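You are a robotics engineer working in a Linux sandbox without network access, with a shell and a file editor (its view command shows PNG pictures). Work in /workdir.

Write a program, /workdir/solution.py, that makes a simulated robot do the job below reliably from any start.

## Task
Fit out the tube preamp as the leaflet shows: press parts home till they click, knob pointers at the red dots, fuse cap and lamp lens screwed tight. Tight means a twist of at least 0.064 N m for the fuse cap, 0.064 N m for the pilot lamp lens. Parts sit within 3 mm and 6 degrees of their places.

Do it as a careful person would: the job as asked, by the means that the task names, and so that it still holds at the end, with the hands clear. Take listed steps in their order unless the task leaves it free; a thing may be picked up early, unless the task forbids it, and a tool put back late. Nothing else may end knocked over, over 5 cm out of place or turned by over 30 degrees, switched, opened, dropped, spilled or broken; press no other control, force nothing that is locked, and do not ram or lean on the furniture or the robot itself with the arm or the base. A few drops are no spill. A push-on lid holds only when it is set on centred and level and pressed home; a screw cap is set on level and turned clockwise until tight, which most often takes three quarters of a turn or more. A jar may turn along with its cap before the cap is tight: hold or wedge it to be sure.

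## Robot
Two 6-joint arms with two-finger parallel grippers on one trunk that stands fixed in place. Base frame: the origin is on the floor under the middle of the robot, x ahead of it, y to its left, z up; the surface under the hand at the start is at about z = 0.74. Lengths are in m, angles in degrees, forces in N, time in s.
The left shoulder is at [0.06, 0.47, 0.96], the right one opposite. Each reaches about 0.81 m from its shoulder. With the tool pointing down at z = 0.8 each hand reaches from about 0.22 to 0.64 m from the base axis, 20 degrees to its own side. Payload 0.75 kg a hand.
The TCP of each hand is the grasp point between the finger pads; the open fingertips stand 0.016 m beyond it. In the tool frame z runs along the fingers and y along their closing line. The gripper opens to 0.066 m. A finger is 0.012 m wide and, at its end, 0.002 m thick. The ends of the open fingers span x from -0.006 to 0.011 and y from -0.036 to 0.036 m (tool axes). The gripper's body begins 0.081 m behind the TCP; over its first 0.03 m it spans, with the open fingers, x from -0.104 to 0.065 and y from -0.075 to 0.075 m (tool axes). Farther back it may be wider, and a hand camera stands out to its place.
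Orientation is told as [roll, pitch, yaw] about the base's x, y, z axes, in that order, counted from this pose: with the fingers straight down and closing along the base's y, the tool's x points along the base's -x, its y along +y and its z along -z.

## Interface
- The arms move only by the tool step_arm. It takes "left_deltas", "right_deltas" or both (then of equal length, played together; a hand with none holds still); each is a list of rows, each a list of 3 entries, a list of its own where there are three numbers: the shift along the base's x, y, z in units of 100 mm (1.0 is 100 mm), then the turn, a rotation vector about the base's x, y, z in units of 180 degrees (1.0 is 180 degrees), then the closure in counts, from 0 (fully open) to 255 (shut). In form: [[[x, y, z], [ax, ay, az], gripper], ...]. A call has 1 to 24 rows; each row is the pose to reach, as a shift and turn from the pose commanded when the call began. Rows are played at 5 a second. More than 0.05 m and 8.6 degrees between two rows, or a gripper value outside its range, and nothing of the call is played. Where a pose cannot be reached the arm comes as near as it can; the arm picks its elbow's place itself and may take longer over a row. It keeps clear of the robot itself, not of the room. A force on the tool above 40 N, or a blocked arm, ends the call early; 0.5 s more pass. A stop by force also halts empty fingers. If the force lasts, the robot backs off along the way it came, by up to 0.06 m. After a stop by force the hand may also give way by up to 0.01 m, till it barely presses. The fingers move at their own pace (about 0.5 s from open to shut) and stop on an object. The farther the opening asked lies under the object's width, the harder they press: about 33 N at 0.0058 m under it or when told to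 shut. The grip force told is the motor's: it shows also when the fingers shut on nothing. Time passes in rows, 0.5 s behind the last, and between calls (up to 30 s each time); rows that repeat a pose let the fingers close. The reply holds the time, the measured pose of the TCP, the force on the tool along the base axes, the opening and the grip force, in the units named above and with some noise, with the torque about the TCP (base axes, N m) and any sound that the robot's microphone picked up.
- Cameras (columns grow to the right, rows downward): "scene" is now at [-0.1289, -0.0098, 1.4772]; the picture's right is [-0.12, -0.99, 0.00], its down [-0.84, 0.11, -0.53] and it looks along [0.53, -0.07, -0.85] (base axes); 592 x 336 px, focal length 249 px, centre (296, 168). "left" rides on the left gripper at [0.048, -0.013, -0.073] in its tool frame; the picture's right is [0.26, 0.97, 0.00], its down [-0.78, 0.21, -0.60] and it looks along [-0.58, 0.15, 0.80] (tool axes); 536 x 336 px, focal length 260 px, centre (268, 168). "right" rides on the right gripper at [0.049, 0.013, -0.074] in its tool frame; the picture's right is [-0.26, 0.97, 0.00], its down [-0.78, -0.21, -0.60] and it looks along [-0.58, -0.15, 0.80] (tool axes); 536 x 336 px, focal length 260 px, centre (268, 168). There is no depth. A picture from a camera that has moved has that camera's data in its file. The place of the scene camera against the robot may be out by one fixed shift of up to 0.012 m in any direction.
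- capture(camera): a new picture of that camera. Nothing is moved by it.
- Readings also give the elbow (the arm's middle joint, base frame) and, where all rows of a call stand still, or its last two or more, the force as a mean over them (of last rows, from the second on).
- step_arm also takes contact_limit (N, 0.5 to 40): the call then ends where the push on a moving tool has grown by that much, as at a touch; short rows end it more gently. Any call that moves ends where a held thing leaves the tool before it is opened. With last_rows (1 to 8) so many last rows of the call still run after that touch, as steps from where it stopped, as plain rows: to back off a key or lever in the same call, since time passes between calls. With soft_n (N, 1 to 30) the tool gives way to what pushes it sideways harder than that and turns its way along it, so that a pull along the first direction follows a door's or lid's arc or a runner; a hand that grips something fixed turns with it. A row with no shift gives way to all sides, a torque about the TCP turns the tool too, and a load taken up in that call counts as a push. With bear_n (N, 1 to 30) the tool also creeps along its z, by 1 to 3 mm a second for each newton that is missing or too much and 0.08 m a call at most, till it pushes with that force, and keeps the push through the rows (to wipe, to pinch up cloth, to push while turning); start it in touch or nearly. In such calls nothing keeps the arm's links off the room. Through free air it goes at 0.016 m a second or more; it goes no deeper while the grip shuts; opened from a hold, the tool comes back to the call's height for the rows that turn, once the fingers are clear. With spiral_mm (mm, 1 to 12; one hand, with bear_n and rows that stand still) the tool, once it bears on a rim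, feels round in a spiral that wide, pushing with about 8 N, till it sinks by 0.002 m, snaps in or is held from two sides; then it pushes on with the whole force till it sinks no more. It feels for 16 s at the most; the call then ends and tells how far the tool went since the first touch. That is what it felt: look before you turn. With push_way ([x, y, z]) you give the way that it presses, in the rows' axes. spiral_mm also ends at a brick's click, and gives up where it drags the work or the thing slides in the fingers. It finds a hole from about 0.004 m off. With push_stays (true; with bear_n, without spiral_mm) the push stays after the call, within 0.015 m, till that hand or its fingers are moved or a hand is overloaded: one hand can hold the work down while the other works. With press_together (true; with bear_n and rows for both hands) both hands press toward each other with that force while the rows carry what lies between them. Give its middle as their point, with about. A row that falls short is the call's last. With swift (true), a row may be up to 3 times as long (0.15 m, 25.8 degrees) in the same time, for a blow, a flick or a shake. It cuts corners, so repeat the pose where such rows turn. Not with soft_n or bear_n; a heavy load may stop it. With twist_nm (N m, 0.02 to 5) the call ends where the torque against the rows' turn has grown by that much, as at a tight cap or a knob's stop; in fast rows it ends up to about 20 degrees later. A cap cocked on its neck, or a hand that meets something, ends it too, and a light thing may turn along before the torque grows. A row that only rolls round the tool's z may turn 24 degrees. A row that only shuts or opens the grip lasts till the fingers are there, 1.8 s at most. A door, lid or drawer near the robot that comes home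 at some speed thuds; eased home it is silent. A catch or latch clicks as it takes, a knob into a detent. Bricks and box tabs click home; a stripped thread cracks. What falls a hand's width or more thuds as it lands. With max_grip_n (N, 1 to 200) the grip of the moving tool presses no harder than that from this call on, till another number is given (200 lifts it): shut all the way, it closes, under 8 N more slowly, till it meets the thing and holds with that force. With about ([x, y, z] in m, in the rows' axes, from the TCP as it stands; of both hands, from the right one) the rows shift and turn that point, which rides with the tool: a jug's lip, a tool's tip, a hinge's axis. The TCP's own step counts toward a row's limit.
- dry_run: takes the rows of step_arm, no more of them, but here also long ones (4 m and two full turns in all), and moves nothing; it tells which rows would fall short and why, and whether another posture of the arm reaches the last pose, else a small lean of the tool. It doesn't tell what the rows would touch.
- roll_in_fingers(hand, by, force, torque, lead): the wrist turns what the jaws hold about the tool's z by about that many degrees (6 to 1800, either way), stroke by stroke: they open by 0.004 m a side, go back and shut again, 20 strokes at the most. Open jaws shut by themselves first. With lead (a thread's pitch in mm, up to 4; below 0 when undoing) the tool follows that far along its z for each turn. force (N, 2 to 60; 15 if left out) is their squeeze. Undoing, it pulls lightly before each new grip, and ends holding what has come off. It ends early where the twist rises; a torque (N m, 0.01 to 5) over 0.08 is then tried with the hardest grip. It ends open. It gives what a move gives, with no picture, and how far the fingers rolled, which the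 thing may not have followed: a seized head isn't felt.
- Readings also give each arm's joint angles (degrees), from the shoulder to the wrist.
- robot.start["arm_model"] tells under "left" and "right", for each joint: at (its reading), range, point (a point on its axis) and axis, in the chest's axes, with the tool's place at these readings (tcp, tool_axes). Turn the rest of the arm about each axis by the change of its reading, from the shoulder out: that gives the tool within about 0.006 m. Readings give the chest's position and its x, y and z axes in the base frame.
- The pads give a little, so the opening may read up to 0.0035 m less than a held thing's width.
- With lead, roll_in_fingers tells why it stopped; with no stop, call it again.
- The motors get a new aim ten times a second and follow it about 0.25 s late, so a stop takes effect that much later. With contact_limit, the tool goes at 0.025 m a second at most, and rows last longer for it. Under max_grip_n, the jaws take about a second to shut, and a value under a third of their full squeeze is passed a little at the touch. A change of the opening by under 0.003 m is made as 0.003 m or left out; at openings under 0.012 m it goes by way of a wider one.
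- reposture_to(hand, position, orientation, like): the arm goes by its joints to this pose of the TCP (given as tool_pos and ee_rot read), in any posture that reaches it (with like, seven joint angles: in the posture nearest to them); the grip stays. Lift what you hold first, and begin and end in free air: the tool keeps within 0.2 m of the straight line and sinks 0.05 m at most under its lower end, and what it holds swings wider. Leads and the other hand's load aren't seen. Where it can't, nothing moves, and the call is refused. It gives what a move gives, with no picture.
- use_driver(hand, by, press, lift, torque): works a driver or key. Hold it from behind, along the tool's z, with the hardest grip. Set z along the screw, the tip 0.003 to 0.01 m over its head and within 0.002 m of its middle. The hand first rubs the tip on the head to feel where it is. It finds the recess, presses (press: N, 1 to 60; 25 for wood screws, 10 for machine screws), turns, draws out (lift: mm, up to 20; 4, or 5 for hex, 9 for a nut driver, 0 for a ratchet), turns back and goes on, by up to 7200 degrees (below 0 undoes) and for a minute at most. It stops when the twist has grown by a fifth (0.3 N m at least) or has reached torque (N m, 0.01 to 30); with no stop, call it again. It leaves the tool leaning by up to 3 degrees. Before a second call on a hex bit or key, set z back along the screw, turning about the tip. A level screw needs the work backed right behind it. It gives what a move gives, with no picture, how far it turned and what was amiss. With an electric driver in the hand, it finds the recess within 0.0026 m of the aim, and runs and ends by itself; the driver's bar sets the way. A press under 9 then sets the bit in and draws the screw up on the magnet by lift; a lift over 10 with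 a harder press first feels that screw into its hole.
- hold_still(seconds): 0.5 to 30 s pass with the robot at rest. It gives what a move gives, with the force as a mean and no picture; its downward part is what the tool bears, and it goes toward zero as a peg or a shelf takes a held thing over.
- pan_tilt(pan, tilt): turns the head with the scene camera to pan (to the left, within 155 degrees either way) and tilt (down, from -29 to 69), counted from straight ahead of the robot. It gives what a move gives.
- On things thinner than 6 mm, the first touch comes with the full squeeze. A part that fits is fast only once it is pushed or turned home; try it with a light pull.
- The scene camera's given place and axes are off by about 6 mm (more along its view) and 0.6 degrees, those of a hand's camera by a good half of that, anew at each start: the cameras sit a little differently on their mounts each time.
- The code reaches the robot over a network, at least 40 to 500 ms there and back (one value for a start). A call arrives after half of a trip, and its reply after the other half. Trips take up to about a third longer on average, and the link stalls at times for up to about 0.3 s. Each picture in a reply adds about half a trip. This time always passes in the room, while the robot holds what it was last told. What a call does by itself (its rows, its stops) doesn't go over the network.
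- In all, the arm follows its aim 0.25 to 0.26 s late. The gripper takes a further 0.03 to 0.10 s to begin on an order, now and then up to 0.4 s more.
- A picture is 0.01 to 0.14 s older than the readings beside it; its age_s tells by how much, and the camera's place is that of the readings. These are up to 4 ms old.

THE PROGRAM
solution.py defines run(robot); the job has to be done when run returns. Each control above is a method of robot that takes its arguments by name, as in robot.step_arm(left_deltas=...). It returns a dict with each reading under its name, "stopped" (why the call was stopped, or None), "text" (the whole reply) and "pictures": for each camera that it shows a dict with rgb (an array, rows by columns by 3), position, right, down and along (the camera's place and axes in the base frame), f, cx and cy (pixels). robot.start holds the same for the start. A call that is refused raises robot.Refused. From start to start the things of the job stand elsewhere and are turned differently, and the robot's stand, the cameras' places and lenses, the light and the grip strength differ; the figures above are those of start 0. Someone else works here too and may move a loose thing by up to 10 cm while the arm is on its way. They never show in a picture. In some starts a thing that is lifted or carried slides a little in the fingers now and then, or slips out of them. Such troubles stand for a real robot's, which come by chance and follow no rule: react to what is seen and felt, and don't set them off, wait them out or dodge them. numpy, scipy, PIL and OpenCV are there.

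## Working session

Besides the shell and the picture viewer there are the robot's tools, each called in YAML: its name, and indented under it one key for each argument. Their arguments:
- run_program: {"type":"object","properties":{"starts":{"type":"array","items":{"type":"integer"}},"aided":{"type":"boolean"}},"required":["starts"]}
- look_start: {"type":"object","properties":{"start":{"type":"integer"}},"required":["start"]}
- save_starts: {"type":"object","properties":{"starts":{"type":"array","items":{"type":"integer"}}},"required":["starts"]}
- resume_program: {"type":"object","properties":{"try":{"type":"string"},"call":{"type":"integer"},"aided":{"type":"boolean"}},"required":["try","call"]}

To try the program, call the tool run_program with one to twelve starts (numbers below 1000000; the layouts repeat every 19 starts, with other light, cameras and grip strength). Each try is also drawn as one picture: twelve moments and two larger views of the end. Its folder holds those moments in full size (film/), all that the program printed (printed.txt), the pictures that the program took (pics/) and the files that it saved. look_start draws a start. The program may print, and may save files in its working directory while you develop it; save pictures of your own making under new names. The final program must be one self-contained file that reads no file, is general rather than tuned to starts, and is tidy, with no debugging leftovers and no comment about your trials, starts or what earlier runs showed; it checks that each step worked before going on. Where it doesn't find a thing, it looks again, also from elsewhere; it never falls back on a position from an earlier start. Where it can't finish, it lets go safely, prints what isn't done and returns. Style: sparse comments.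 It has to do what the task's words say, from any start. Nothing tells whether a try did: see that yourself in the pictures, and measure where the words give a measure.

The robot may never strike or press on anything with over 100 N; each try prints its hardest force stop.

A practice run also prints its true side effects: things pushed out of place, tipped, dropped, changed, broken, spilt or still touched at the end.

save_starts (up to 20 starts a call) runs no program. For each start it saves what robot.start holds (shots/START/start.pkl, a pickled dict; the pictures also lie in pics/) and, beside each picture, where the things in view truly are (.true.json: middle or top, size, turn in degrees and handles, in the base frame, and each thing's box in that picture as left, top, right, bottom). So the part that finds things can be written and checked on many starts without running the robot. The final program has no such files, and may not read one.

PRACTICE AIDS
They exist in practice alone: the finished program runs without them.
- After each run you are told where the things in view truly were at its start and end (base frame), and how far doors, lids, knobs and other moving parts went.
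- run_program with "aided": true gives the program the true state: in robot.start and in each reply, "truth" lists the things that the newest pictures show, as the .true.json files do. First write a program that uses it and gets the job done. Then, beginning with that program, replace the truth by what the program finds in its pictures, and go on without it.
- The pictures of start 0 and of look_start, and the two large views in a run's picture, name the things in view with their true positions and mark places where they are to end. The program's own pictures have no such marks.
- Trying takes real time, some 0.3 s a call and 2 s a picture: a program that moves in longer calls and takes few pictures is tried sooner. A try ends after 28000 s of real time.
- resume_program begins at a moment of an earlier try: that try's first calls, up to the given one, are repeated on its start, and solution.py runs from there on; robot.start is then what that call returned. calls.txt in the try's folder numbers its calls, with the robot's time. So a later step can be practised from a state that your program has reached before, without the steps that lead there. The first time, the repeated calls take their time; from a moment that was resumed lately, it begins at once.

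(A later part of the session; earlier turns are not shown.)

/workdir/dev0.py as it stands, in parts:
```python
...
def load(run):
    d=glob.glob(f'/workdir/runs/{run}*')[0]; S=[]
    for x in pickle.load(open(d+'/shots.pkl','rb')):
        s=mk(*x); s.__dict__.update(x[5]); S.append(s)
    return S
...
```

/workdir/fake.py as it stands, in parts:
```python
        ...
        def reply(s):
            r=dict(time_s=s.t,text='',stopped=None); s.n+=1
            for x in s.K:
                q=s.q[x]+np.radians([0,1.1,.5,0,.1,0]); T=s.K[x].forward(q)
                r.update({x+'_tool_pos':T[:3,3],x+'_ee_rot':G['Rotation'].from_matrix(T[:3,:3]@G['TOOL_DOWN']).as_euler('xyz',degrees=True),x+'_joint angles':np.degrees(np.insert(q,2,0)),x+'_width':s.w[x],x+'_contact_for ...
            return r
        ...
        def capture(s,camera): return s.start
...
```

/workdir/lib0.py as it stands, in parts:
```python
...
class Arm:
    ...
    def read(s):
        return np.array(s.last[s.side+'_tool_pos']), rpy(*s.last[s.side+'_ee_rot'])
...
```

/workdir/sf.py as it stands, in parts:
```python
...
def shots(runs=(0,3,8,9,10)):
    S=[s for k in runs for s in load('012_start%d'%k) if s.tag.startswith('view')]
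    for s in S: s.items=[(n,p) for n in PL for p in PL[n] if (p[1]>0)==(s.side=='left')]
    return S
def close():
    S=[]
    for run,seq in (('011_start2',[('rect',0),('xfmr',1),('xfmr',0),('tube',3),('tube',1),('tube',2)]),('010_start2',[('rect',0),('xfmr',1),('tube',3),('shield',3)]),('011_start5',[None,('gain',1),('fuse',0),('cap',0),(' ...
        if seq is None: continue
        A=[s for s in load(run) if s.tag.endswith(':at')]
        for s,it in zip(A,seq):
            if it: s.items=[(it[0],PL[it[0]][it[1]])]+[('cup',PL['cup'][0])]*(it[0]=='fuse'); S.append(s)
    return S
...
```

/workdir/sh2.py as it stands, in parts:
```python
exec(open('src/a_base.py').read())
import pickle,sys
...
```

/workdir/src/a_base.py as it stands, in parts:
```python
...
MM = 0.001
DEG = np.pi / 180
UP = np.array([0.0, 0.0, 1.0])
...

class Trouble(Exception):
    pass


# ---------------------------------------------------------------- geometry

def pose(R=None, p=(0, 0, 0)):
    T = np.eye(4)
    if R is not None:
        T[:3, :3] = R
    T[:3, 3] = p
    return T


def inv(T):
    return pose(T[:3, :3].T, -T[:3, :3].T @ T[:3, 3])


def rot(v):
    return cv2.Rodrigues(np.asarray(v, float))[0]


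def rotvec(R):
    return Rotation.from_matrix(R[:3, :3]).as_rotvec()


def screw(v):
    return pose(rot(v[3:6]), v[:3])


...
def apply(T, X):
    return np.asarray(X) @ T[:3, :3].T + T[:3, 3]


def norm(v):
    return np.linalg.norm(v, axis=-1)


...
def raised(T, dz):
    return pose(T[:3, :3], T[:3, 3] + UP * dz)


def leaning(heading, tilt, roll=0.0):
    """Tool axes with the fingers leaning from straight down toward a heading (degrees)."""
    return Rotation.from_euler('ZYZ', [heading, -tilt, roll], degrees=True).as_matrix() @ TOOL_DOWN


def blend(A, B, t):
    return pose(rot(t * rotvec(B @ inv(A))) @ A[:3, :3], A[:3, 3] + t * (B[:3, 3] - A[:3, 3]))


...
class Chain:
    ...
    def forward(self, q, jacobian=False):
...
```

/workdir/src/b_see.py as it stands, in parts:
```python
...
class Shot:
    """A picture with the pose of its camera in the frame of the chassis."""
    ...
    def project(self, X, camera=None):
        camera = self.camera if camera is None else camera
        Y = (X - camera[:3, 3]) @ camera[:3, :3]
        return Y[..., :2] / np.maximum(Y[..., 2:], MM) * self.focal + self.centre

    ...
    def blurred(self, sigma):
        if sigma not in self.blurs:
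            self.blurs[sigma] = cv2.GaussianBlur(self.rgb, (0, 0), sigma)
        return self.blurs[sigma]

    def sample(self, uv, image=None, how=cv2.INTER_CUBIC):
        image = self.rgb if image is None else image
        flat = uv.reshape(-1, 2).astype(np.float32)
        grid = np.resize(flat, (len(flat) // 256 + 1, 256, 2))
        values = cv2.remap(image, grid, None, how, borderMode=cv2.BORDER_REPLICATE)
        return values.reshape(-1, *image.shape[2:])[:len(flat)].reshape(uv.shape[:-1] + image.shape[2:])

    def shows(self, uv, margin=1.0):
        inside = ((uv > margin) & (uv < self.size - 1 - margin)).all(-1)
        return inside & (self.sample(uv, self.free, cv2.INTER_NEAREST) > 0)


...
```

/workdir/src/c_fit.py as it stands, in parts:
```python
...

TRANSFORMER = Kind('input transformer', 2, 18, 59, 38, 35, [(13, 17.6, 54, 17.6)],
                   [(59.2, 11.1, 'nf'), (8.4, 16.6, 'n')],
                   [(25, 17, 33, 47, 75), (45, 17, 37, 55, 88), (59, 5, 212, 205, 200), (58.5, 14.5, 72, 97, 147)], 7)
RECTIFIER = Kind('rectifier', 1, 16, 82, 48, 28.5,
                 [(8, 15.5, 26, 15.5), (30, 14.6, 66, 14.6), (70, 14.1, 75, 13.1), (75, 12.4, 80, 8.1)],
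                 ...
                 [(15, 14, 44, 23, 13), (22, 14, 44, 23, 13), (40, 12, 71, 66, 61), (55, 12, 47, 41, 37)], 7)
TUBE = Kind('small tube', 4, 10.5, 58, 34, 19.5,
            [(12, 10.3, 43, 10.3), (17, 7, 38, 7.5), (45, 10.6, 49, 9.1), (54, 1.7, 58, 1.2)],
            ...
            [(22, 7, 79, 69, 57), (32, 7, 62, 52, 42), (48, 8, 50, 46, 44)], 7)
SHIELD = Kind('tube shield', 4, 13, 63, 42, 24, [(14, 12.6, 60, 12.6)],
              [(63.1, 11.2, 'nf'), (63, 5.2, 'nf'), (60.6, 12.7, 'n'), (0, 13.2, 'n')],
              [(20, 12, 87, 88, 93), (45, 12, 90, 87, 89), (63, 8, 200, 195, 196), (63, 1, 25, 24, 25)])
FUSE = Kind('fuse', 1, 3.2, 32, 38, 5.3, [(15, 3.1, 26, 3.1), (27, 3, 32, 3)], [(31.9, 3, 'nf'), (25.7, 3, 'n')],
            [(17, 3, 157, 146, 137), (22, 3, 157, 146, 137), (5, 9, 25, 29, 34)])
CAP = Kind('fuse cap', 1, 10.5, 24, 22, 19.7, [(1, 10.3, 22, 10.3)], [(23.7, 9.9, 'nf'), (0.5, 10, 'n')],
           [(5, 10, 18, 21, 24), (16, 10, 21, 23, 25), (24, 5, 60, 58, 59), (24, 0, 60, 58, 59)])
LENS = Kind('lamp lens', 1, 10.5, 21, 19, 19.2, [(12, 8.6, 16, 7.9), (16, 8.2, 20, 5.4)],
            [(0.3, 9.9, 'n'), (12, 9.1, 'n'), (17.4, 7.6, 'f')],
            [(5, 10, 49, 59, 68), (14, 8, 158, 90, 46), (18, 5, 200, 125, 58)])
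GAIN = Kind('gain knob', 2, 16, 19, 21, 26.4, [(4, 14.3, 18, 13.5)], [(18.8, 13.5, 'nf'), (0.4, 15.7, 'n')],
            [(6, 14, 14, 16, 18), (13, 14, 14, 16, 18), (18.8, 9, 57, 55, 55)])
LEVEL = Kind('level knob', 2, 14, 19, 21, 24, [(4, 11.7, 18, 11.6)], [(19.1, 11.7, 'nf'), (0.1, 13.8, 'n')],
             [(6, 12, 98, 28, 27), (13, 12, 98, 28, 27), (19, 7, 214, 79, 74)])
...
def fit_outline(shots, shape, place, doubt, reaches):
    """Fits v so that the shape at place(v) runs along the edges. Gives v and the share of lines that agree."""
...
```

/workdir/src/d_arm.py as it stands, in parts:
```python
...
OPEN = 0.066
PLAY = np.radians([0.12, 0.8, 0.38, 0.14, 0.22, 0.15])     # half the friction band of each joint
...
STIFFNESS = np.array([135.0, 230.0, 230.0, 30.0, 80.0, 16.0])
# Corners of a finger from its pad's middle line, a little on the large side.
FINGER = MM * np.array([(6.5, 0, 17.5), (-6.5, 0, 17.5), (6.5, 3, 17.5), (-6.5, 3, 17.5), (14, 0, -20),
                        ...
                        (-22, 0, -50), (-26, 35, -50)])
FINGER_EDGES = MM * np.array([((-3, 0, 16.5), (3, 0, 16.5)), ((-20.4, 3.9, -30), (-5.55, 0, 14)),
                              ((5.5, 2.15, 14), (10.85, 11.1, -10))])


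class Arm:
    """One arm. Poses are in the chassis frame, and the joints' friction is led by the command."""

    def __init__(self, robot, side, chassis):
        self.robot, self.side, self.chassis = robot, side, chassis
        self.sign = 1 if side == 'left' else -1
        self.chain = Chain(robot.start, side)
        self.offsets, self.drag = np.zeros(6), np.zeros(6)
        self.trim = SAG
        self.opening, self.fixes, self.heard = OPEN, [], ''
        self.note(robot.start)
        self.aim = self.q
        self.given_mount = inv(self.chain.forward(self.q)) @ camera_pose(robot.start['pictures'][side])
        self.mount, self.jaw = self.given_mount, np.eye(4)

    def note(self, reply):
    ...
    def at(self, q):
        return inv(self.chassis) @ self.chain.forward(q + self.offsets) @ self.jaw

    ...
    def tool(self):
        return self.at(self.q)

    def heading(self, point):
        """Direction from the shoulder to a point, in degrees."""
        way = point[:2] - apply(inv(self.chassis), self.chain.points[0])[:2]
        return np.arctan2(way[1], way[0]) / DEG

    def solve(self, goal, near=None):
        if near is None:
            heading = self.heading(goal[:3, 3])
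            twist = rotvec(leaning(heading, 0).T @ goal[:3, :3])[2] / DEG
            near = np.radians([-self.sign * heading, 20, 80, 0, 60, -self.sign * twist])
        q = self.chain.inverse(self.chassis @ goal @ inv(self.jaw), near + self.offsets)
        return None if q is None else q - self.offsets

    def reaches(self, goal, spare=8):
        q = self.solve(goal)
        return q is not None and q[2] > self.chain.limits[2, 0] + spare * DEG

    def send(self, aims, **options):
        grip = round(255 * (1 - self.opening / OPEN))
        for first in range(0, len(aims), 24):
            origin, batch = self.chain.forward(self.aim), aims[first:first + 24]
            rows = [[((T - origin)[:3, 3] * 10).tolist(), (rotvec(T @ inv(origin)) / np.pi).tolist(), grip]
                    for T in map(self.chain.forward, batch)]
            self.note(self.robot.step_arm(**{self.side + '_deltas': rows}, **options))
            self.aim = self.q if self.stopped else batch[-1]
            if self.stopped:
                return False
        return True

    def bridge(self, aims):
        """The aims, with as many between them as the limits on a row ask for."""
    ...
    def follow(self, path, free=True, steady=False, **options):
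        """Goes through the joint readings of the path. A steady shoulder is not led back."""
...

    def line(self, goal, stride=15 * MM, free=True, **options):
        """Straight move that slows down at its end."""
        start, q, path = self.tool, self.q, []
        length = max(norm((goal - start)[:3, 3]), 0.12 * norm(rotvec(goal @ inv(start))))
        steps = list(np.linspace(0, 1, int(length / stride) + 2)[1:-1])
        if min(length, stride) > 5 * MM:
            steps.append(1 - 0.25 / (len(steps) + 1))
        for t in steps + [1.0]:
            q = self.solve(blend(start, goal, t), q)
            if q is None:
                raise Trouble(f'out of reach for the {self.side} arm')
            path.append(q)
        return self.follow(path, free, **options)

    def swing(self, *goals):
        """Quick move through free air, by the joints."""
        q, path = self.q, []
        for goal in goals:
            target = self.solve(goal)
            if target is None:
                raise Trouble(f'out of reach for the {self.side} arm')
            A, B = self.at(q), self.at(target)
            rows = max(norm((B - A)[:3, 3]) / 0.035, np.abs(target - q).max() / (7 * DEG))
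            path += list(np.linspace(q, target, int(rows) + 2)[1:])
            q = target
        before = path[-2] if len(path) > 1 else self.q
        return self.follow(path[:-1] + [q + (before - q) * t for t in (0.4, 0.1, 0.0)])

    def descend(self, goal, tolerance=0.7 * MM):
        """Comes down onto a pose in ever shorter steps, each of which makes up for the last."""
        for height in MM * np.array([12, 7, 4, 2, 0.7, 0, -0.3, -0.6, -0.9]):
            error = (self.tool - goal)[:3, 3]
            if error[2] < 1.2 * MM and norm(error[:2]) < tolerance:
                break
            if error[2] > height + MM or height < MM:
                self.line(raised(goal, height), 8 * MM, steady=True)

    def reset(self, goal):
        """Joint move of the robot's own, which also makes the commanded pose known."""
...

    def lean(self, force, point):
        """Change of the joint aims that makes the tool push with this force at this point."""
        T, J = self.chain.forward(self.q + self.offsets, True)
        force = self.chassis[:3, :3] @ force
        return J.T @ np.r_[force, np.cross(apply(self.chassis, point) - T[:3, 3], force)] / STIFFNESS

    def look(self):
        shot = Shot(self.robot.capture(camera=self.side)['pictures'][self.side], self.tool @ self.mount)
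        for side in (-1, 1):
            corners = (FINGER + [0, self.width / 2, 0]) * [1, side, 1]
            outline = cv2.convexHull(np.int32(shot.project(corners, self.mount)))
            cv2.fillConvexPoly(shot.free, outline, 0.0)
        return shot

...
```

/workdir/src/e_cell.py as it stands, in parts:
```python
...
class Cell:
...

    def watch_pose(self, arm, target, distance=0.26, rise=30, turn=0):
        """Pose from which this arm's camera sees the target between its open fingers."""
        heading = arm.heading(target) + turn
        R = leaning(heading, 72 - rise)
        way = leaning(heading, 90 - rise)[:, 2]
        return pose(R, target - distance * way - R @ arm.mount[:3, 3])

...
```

View /workdir/v/a.png

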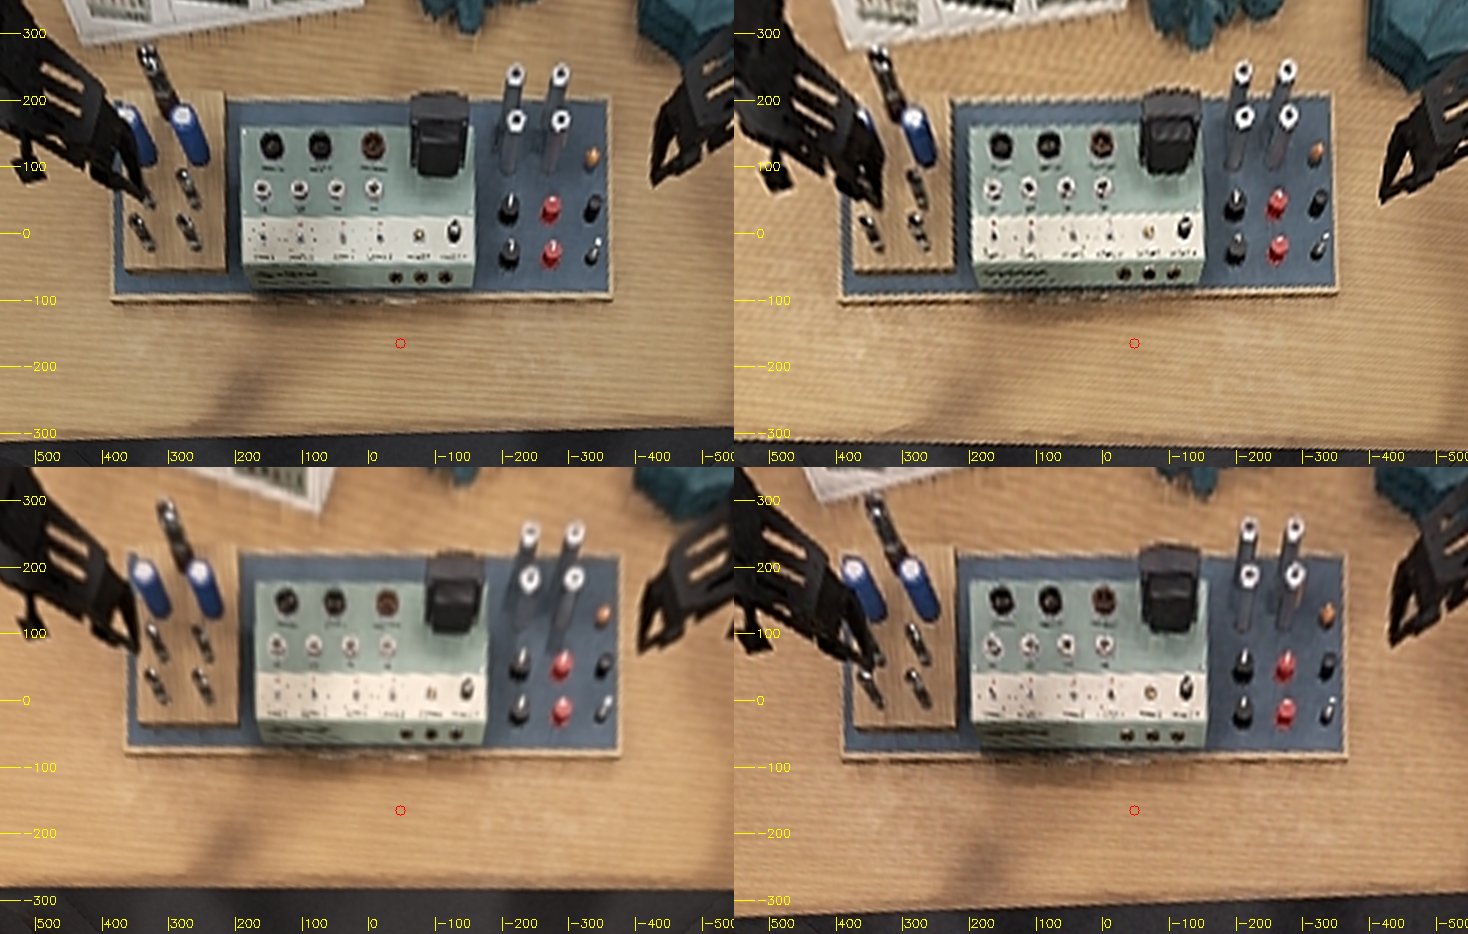

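```bash
cd /workdir && python3 - <<'E'
import re
p='src/d_arm.py'; s=open(p).read()
a=s.index("# Corners of a finger"); b=s.index("FINGER_EDGES =")
s=s[:a]+'''# Three cross-sections of a finger from its pad's middle line, a little on the large side.
FINGER = MM * np.array([[(6.5, 0, 17.5), (6.5, 3, 17.5), (-6.5, 3, 17.5), (-6.5, 0, 17.5)],
                        [(14, 0, -20), (15, 19, -20), (-15, 19, -20), (-14, 0, -20)],
                        [(21, 0, -42), (28, 42, -42), (-26, 35, -50), (-22, 0, -50)]])
'''+s[b:]
s=s.replace('''                              ((5.5, 2.15, 14), (10.85, 11.1, -10))])
''','''                              ((5.5, 2.15, 14), (10.85, 11.1, -10))])
# Gripper body, camera and motor as boxes in the tool frame.
BODY = MM * np.array([((-32, -78, -110), (32, 78, -58)), ((32, -35, -95), (70, 35, -60)),
                      ((-104, -25, -145), (-32, 25, -95))])
PAD = MM * np.array([0, 0, 8])


def hand_points(opening):
    """Points on the outside of the hand, in the tool frame."""
    loops = np.concatenate([np.linspace(a, b, 6) for a, b in zip(FINGER, FINGER[1:])])
    finger = np.concatenate([loops + t * (np.roll(loops, 1, 1) - loops) for t in (0, 0.33, 0.67)]).reshape(-1, 3)
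    points = [(finger + [0, opening / 2, 0]) * [1, side, 1] for side in (-1, 1)]
    for low, high in BODY:
        box = np.stack(np.meshgrid(*[np.linspace(a, b, int((b - a) / 0.014) + 2) for a, b in zip(low, high)]), -1)
        points += [face.reshape(-1, 3) for face in (box[0], box[-1], box[:, 0], box[:, -1], box[:, :, -1])]
    return np.concatenate(points)
''')
s=s.replace("self.opening, self.fixes, self.heard = OPEN, [], ''","self.opening, self.fixes, self.heard, self.astray = OPEN, [], '', False")
s=s.replace('''            self.aim = self.q if self.stopped else batch[-1]
''','''            self.aim = self.q if self.stopped else batch[-1]
            self.astray |= bool(self.stopped) or 'bear_n' in options
''')
a=s.index("    def line(self"); b=s.index("    def descend(")
s=s[:a]+'''    def must_solve(self, goal, near=None):
        q = self.solve(goal, near)
        if q is None:
            raise Mishap(f'a place is out of reach for the {self.side} arm')
        return q

    def straight(self, q, goal, stride):
        """Path along a line that slows down at its end."""
        start, path = self.at(q), []
        length = max(norm((goal - start)[:3, 3]), 0.12 * norm(rotvec(goal @ inv(start))))
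        steps = list(np.linspace(0, 1, int(length / stride) + 2)[1:-1])
        if min(length, stride) > 5 * MM:
            steps.append(1 - 0.25 / (len(steps) + 1))
        for t in steps + [1.0]:
            q = self.must_solve(blend(start, goal, t), q)
            path.append(q)
        return path

    def curve(self, q, goal):
        """Quick path by the joints that slows down at its end."""
        target = self.must_solve(goal)
        rows = max(norm((goal - self.at(q))[:3, 3]) / 0.035, np.abs(target - q).max() / (7 * DEG))
        path = list(np.linspace(q, target, int(rows) + 2))
        return path[1:-1] + [target + (path[-2] - target) * t for t in (0.4, 0.1, 0.0)]

    def line(self, goal, stride=15 * MM, free=True, **options):
        return self.follow(self.straight(self.q, goal, stride), free, **options)

    def swing(self, goal):
        return self.follow(self.curve(self.q, goal))

    def lifted(self, T, height):
        """The pose raised to a height, and drawn toward the shoulder as far as the reach asks for."""
        T = raised(T, max(0.0, height - T[2, 3]))
        for _ in range(30):
            if self.reaches(T, 1):
                break
            T = pose(None, -4 * MM * leaning(self.heading(T[:3, 3]), 90)[:, 2]) @ T
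        return T

    def rise(self, by):
        """Straight up into free air, where the commanded pose is made known again if a push has changed it."""
        goal = self.lifted(self.tool, self.tool[2, 3] + by)
        for _ in range(4):
            self.line(goal, 7 * MM, free=not self.astray)
            if not self.astray:
                return
            self.aim = self.q + self.trim + PLAY * self.drag
            if self.tool[2, 3] > goal[2, 3] - 8 * MM:
                break
        self.reset(self.lifted(goal, max(goal[2, 3], self.tool[2, 3]) + 5 * MM))

'''+s[b:]
s=s.replace('''        target = self.solve(goal)
        self.drag = np.sign(target - self.q)
''','''        target = self.must_solve(goal)
        self.drag, self.astray = np.sign(target - self.q), False
''')
s=s.replace('''    def lean(self, force, point):
        """Change of the joint aims that makes the tool push with this force at this point."""
        T, J = self.chain.forward(self.q + self.offsets, True)
        force = self.chassis[:3, :3] @ force
        return J.T @ np.r_[force, np.cross(apply(self.chassis, point) - T[:3, 3], force)] / STIFFNESS
''','''    def let_go(self, opening):
        """Takes the push off and opens the fingers."""
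        self.opening, self.drag = min(opening, OPEN), np.zeros(6)
        self.send(self.bridge([self.q + self.trim] * 3), max_grip_n=200)

    def bear(self, force):
        """Feels for the hole under the held part and pushes it in."""
        self.send([self.aim] * 2, bear_n=force, push_way=[0, 0, -1], spiral_mm=4)

    def push(self, force, point):
        """Presses straight down at a point, by as much as the soft joints yield to that force."""
        T, J = self.chain.forward(self.q + self.offsets, True)
        lever = apply(self.chassis, point) - T[:3, 3]
        lean = J.T @ np.r_[-force * UP, np.cross(lever, -force * UP)] / STIFFNESS
        aim = self.q + self.trim + lean + PLAY * np.sign(lean) * [0, 1, 1, 0, 1, 0]
        return self.send(self.bridge(list(np.linspace(self.aim, aim, 4)[1:]) + [aim]))
''')
s=s.replace('''        shot = Shot(self.robot.capture(camera=self.side)['pictures'][self.side], self.tool @ self.mount)
        for side in (-1, 1):
            corners = (FINGER + [0, self.width / 2, 0]) * [1, side, 1]
''','''        reply = self.robot.capture(camera=self.side)
        self.note(reply)
        shot = Shot(reply['pictures'][self.side], self.tool @ self.mount)
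        for side in (-1, 1) if self.width > 15 * MM else ():
            corners = (FINGER.reshape(-1, 3) + [0, self.width / 2, 0]) * [1, side, 1]
''')
open(p,'w').write(s)
p='src/a_base.py'; s=open(p).read()
s=s.replace('''class Trouble(Exception):
    pass
''','''class Trouble(Exception):
    """The job cannot go on."""


class Mishap(Trouble):
    """A step went wrong and can be tried again."""
''')
open(p,'w').write(s)
E
grep -n "heard\|capture" runs/011_start2/calls.txt | head -5; grep -n "snap\|pop" runs/011_start2/printed.txt runs/010_start2/printed.txt | cut -c1-420 | head; grep -n "STOP" runs/011_start5/printed.txt | cut -c1-400 | head
```

```text
4:4 8.3 s capture
6:6 12.4 s capture
8:8 15.2 s capture
10:10 18.9 s capture
13:13 25.6 s capture
runs/011_start2/printed.txt:9:   [108 rect:down] STOP the left tool went since the first touch: [-0.0007, 0.0004, -0.0023] / heard: snap / stopped in row 2 (left hand): it sank and bears again, or is held from two sides; the commanded pose is now the measured one
runs/011_start2/printed.txt:12:   [109 rect:pushed] heard: pop
runs/011_start2/printed.txt:34:   [196 xfmr:down] STOP the left tool went since the first touch: [-0.0029, 0.0001, -0.0083] / heard: snap / stopped in row 2 (left hand): it sank and bears again, or is held from two sides; the commanded pose is now the measured one
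runs/011_start2/printed.txt:37:   [197 xfmr:pushed] heard: pop
runs/011_start2/printed.txt:47:   [226 tube:down] STOP the left tool went since the first touch: [0.0013, 0.0012, -0.0069] / heard: snap / stopped in row 2 (left hand): it sank and bears again, or is held from two sides; the commanded pose is now the measured one
runs/011_start2/printed.txt:50:   [228 tube:pushed] heard: pop
runs/011_start2/printed.txt:60:   [265 tube:down] STOP the left tool went since the first touch: [-0.0024, -0.0016, -0.0075] / heard: snap / stopped in row 2 (left hand): it sank and bears again, or is held from two sides; the commanded pose is now the measured one
runs/011_start2/printed.txt:63:   [266 tube:pushed] heard: pop
runs/011_start2/printed.txt:73:   [302 tube:down] STOP the left tool went since the first touch: [0.0006, 0.0015, -0.0073] / heard: snap / stopped in row 2 (left hand): it sank and bears again, or is held from two sides; the commanded pose is now the measured one
runs/010_start2/printed.txt:166:   [190 left tube:pushed]  | left joints allow a turn about the tool's z of: [180.0, -160.0] / heard: snap
13:   [128 knob:down] STOP the right tool went since the first touch: [0.0026, 0.0019, -0.0133] / stopped in row 2 (right hand): it sank and bears again, or is held from two sides; the commanded pose is now the measured one
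36:   [209 cap:down] STOP the right tool went since the first touch: [0.0006, 0.0009, -0.0051] / stopped in row 2 (right hand): it sank and bears again, or is held from two sides; the commanded pose is now the measured one
69:   [370 lens:down] STOP the right tool went since the first touch: [-0.0023, -0.0002, -0.003] / stopped in row 2 (right hand): it sank and bears again, or is held from two sides; the commanded pose is now the measured one
```

```bash
cd /workdir && grep -n "turned\|truth\|=====" runs/011_start5/printed.txt | cut -c1-200 | sed -n 14,70p
```

```text
30:truth []
34:truth ['fuse [ -58. -131.   -0.] yaw 0 tilt 0']
38:truth ['fuse [ -58. -131.   -0.] yaw 0 tilt 0']
39:turned d[-1.6  1.7 -0.1] r[ -1.7  -1.4 -90.4] F[-20 -21  -5] [ 56. -15.   7.] 0.0197 [ 0.8 -0.7 -2.1]
40:truth ['fuse [ -58. -131.   -0.] yaw 0 tilt 0']
41:truth ['fuse [ -58. -131.   -0.] yaw 0 tilt 0']
43:turned d[-4.4  4.8 -0.4] r[ -0.3   0.2 -89.5] F[-16 -15   5] [26. -8.  3.] 0.0197 [-2.3 -0.4 -3.9]
44:truth ['fuse [ -58. -131.   -0.] yaw 0 tilt 0']
46:turned d[-2.3  2.2 -0.2] r[ -0.3   0.1 -90. ] F[-16 -18   6] [17.  5.  5.] 0.0197 [ 0.3 -0.5  0.3]
47:truth ['fuse [ -58. -131.   -0.] yaw 0 tilt 0']
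49:turned d[-3.8  4.4 -0.2] r[ -0.2   0.2 -89.8] F[-15 -15   4] [30. -9.  4.] 0.0197 [-1.7 -0.2 -0.9]
50:truth ['fuse [ -58. -131.   -0.] yaw 0 tilt 0']
52:turned d[-4.1  4.4 -0.4] r[ -0.3  -0.  -89.5] F[-18 -15   5] [32. -4.  2.] 0.0197 [-1.6 -0.4 -1.7]
53:truth ['fuse [ -57. -131.   -0.] yaw 0 tilt 0']
55:turned d[-2.8  3.1 -0.4] r[ -0.3  -0.  -90.1] F[-13 -12   5] [17.  8.  5.] 0.0196 [-0.4 -0.5 -0.7]
56:truth ['fuse [ -57. -131.   -0.] yaw 0 tilt 0']
58:turned d[-2.4  2.5 -0.4] r[  0.3  -0.  -90. ] F[-13 -15   5] [33.  4.  6.] 0.0196 [ 0.1 -0.3 -1.9]
59:truth ['fuse [ -58. -131.   -0.] yaw 0 tilt 0']
62:truth ['fuse [ -58. -131.   -0.] yaw 0 tilt 0']
63:===== lens (0, 0) tilt 6 heading 32
64:truth []
68:truth []
71:truth []
72:turned d[-1.2  1.3 -0.1] r[ -1.1  -1.2 -90.5] F[-14 -20  -8] [51.  2.  1.] 0.019 [0.9 1.3 0.2]
73:truth []
74:truth []
76:turned d[-3.8  2.3  0.3] r[  0.3   0.2 -89.9] F[-13 -16   3] [36. -7.  3.] 0.0194 [-1.5  1.6 -2.7]
77:truth []
79:turned d[-1.3  0.1 -0.1] r[  0.5   0.1 -89.5] F[-14 -16   3] [15. -7.  4.] 0.0194 [1.1 1.4 1.5]
80:truth []
82:turned d[-3.1  2.2 -0.1] r[  0.4   0.1 -89.7] F[-15 -17   5] [13. -9.  3.] 0.0194 [-0.9  1.6  0. ]
83:truth []
85:turned d[-2.2  1.4 -0.2] r[  0.7   0.1 -89.7] F[-12 -15   1] [ 16. -14.   2.] 0.0194 [0.2 1.7 0.4]
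86:truth []
88:turned d[-2.5  1.7 -0.3] r[  0.4  -0.  -89.7] F[-14 -16   3] [ 20. -17.   7.] 0.019 [-0.1  2.   0.2]
89:truth []
91:turned d[-2.2  1.  -0.4] r[  0.6  -0.1 -89.7] F[-7 -8  4] [15.  2.  3.] 0.019 [0.3 1.6 0.3]
92:truth []
95:truth []
```

```bash
cd /workdir && python3 - <<'E'
p='src/c_fit.py'; s=open(p).read()
s=s.replace("'input transformer', 2, 18, 59, 38,","'input transformer', 2, 18, 59, 31,").replace("1, 16, 82, 48,","1, 16, 82, 42,").replace("4, 10.5, 58, 34,","4, 10.5, 58, 27,").replace("4, 13, 63, 42,","4, 13, 63, 36,")
s=s.replace("1, 3.2, 32, 38, 5.3, [(15, 3.1, 26, 3.1), (27, 3, 32, 3)], [(31.9, 3, 'nf'), (25.7, 3, 'n')],","1, 3.2, 32, 30, 5.3, [(11, 3.1, 32, 3.1)], [(31.9, 3, 'nf'), (25.7, 3, 'n')],").replace("1, 10.5, 24, 22,","1, 10.5, 24, 15,").replace("1, 10.5, 21, 19,","1, 10.5, 21, 12,").replace("2, 16, 19, 21,","2, 16, 19, 15,").replace("2, 14, 19, 21,","2, 14, 19, 15,")
s+='''

def with_pointer(shot, kind, T):
    """The pose of a knob, turned about its axis so that x runs along the white pointer; None if none shows."""
    angles, offsets = np.radians(np.arange(0, 360, 2.0)), MM * np.arange(-4, 4.01, 0.25)
    radii = np.linspace(2.5 * MM, kind.radius - 5.5 * MM, 7)

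    def strip(angle):
        spots = np.exp(1j * angle)[..., None, None] * (radii[:, None] + 1j * offsets)
        uv = shot.project(apply(T, np.stack([spots.real, spots.imag, 0 * spots.real + kind.height], -1)))
        white = np.log(shot.sample(uv, shot.blurred(0.5))[..., 1] + 20)
        return white[..., 8:-8] - np.maximum(white[..., :-16], white[..., 16:])

    ridges = np.sort(strip(angles), 1)[:, :5].mean(1)
    angle = angles[ridges.max(1).argmax()]
    if ridges.max() < 0.12:
        return None
    for _ in range(3):
        ridge = strip(angle)
        weight = np.maximum(ridge - 0.4 * ridge.max(1, keepdims=True), 0) + 1e-6
        middles = weight @ offsets[8:-8] / weight.sum(1)
        angle = angle + np.polyfit(radii, middles, 1, w=np.sqrt(weight.sum(1)))[0]
    return T @ pose(rot(UP * angle))
'''
open(p,'w').write(s)
p='src/e_cell.py'; s=open(p).read()
s=s[:s.index("    def watch_pose")].rstrip('\n')+'\n'
open(p,'w').write(s)
E
cat > t3.py <<'E'
from sf import *
SH,cams=pickle.load(open('SH.pkl','rb'))
S=shots()+close()
for s,c in zip(S,cams): s.camera=c
for n,k in (('gain',GAIN),('level',LEVEL)):
    o=[]
    for s in S:
        for m,p in s.items:
            if m==n and s.shows(s.project((np.array(p)+[[9,9,19],[-9,9,19],[9,-9,19],[-9,-9,19]])*MM)).all():
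                T=with_pointer(s,k,pose(None,np.array(p)*MM)); o.append(np.nan if T is None else rotvec(T)[2]/DEG)
    print(n,np.round(o).astype(float))
A=load('011_start5')
for s in A:
    if s.tag.startswith('knob') and s.t>110:
        k=GAIN
        if s.tag.endswith('at'): H=inv(s.tool)@pose(None,np.array([-50,-215,-50])*MM)
        elif s.tag.split(':')[1] in('shut','lift','high','hover'):
            s.camera=s.model; pl=lambda v: s.tool@screw(np.r_[v[:3],v[3],v[4],0])@H
            v,sh=fit_outline([s],k.shape,pl,[3*MM,.7*MM,3*MM,1*DEG,3*DEG],(8,5,3,2)); T=with_pointer(s,k,pl(v)); print(s.tag,rotvec(T)/DEG,[t['yaw'] for t in s.truth if t['name']=='gain knob'], rotvec(s.true)/DEG)
E
python3 t3.py
```

```text
gain [ 0. -2.  0.  0.  0. -0.  2.  0. -1.  0. -1.  0. -0.  1.  1. -0.  1. -0.  1. -0.  1.  0.  0. -1.  2.  0.  0. -0. -0. -1.  1.  0. -1. -0.  0.  0. -0. -1.  1. -0.]
level [-0. -0. -0. -1. -0. -0.  0. -0.  0. -0. -0. -2.  0.  1. -1.  2.  0. -0. -0.  0. -0. -0. -0. -1. -0. -0.  0.  1.  0.  0. -1.  0. -0.  0.  0.  0.  1.  1.  0.  0.  0. -0. -1.  0. -0.  0.  0. -0.  0.
 -0. -1. -1. -1. -1.  1. -0. -0. -0.  0. -0. -0.  0. -1.]Traceback (most recent call last):
  File "/workdir/t3.py", line 19, in <module>
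    v,sh=fit_outline([s],k.shape,pl,[3*MM,.7*MM,3*MM,1*DEG,3*DEG],(8,5,3,2)); T=with_pointer(s,k,pl(v)); print(s.tag,rotvec(T)/DEG,[t['yaw'] for t in s.truth if t['name']=='gain knob'], rotvec(s.true)/DEG)
         ~~~~~~~~~~~^^^^^^^^^^^^^^^^^^^^^^^^^^^^^^^^^^^^^^^^^^^^^^^^^^^^^^^^
  File "all", line 452, in fit_outline
  File "/workdir/t3.py", line 18, in <lambda>
    s.camera=s.model; pl=lambda v: s.tool@screw(np.r_[v[:3],v[3],v[4],0])@H
                                                                          ^
NameError: name 'H' is not defined. Did you mean: 'SH'?
```

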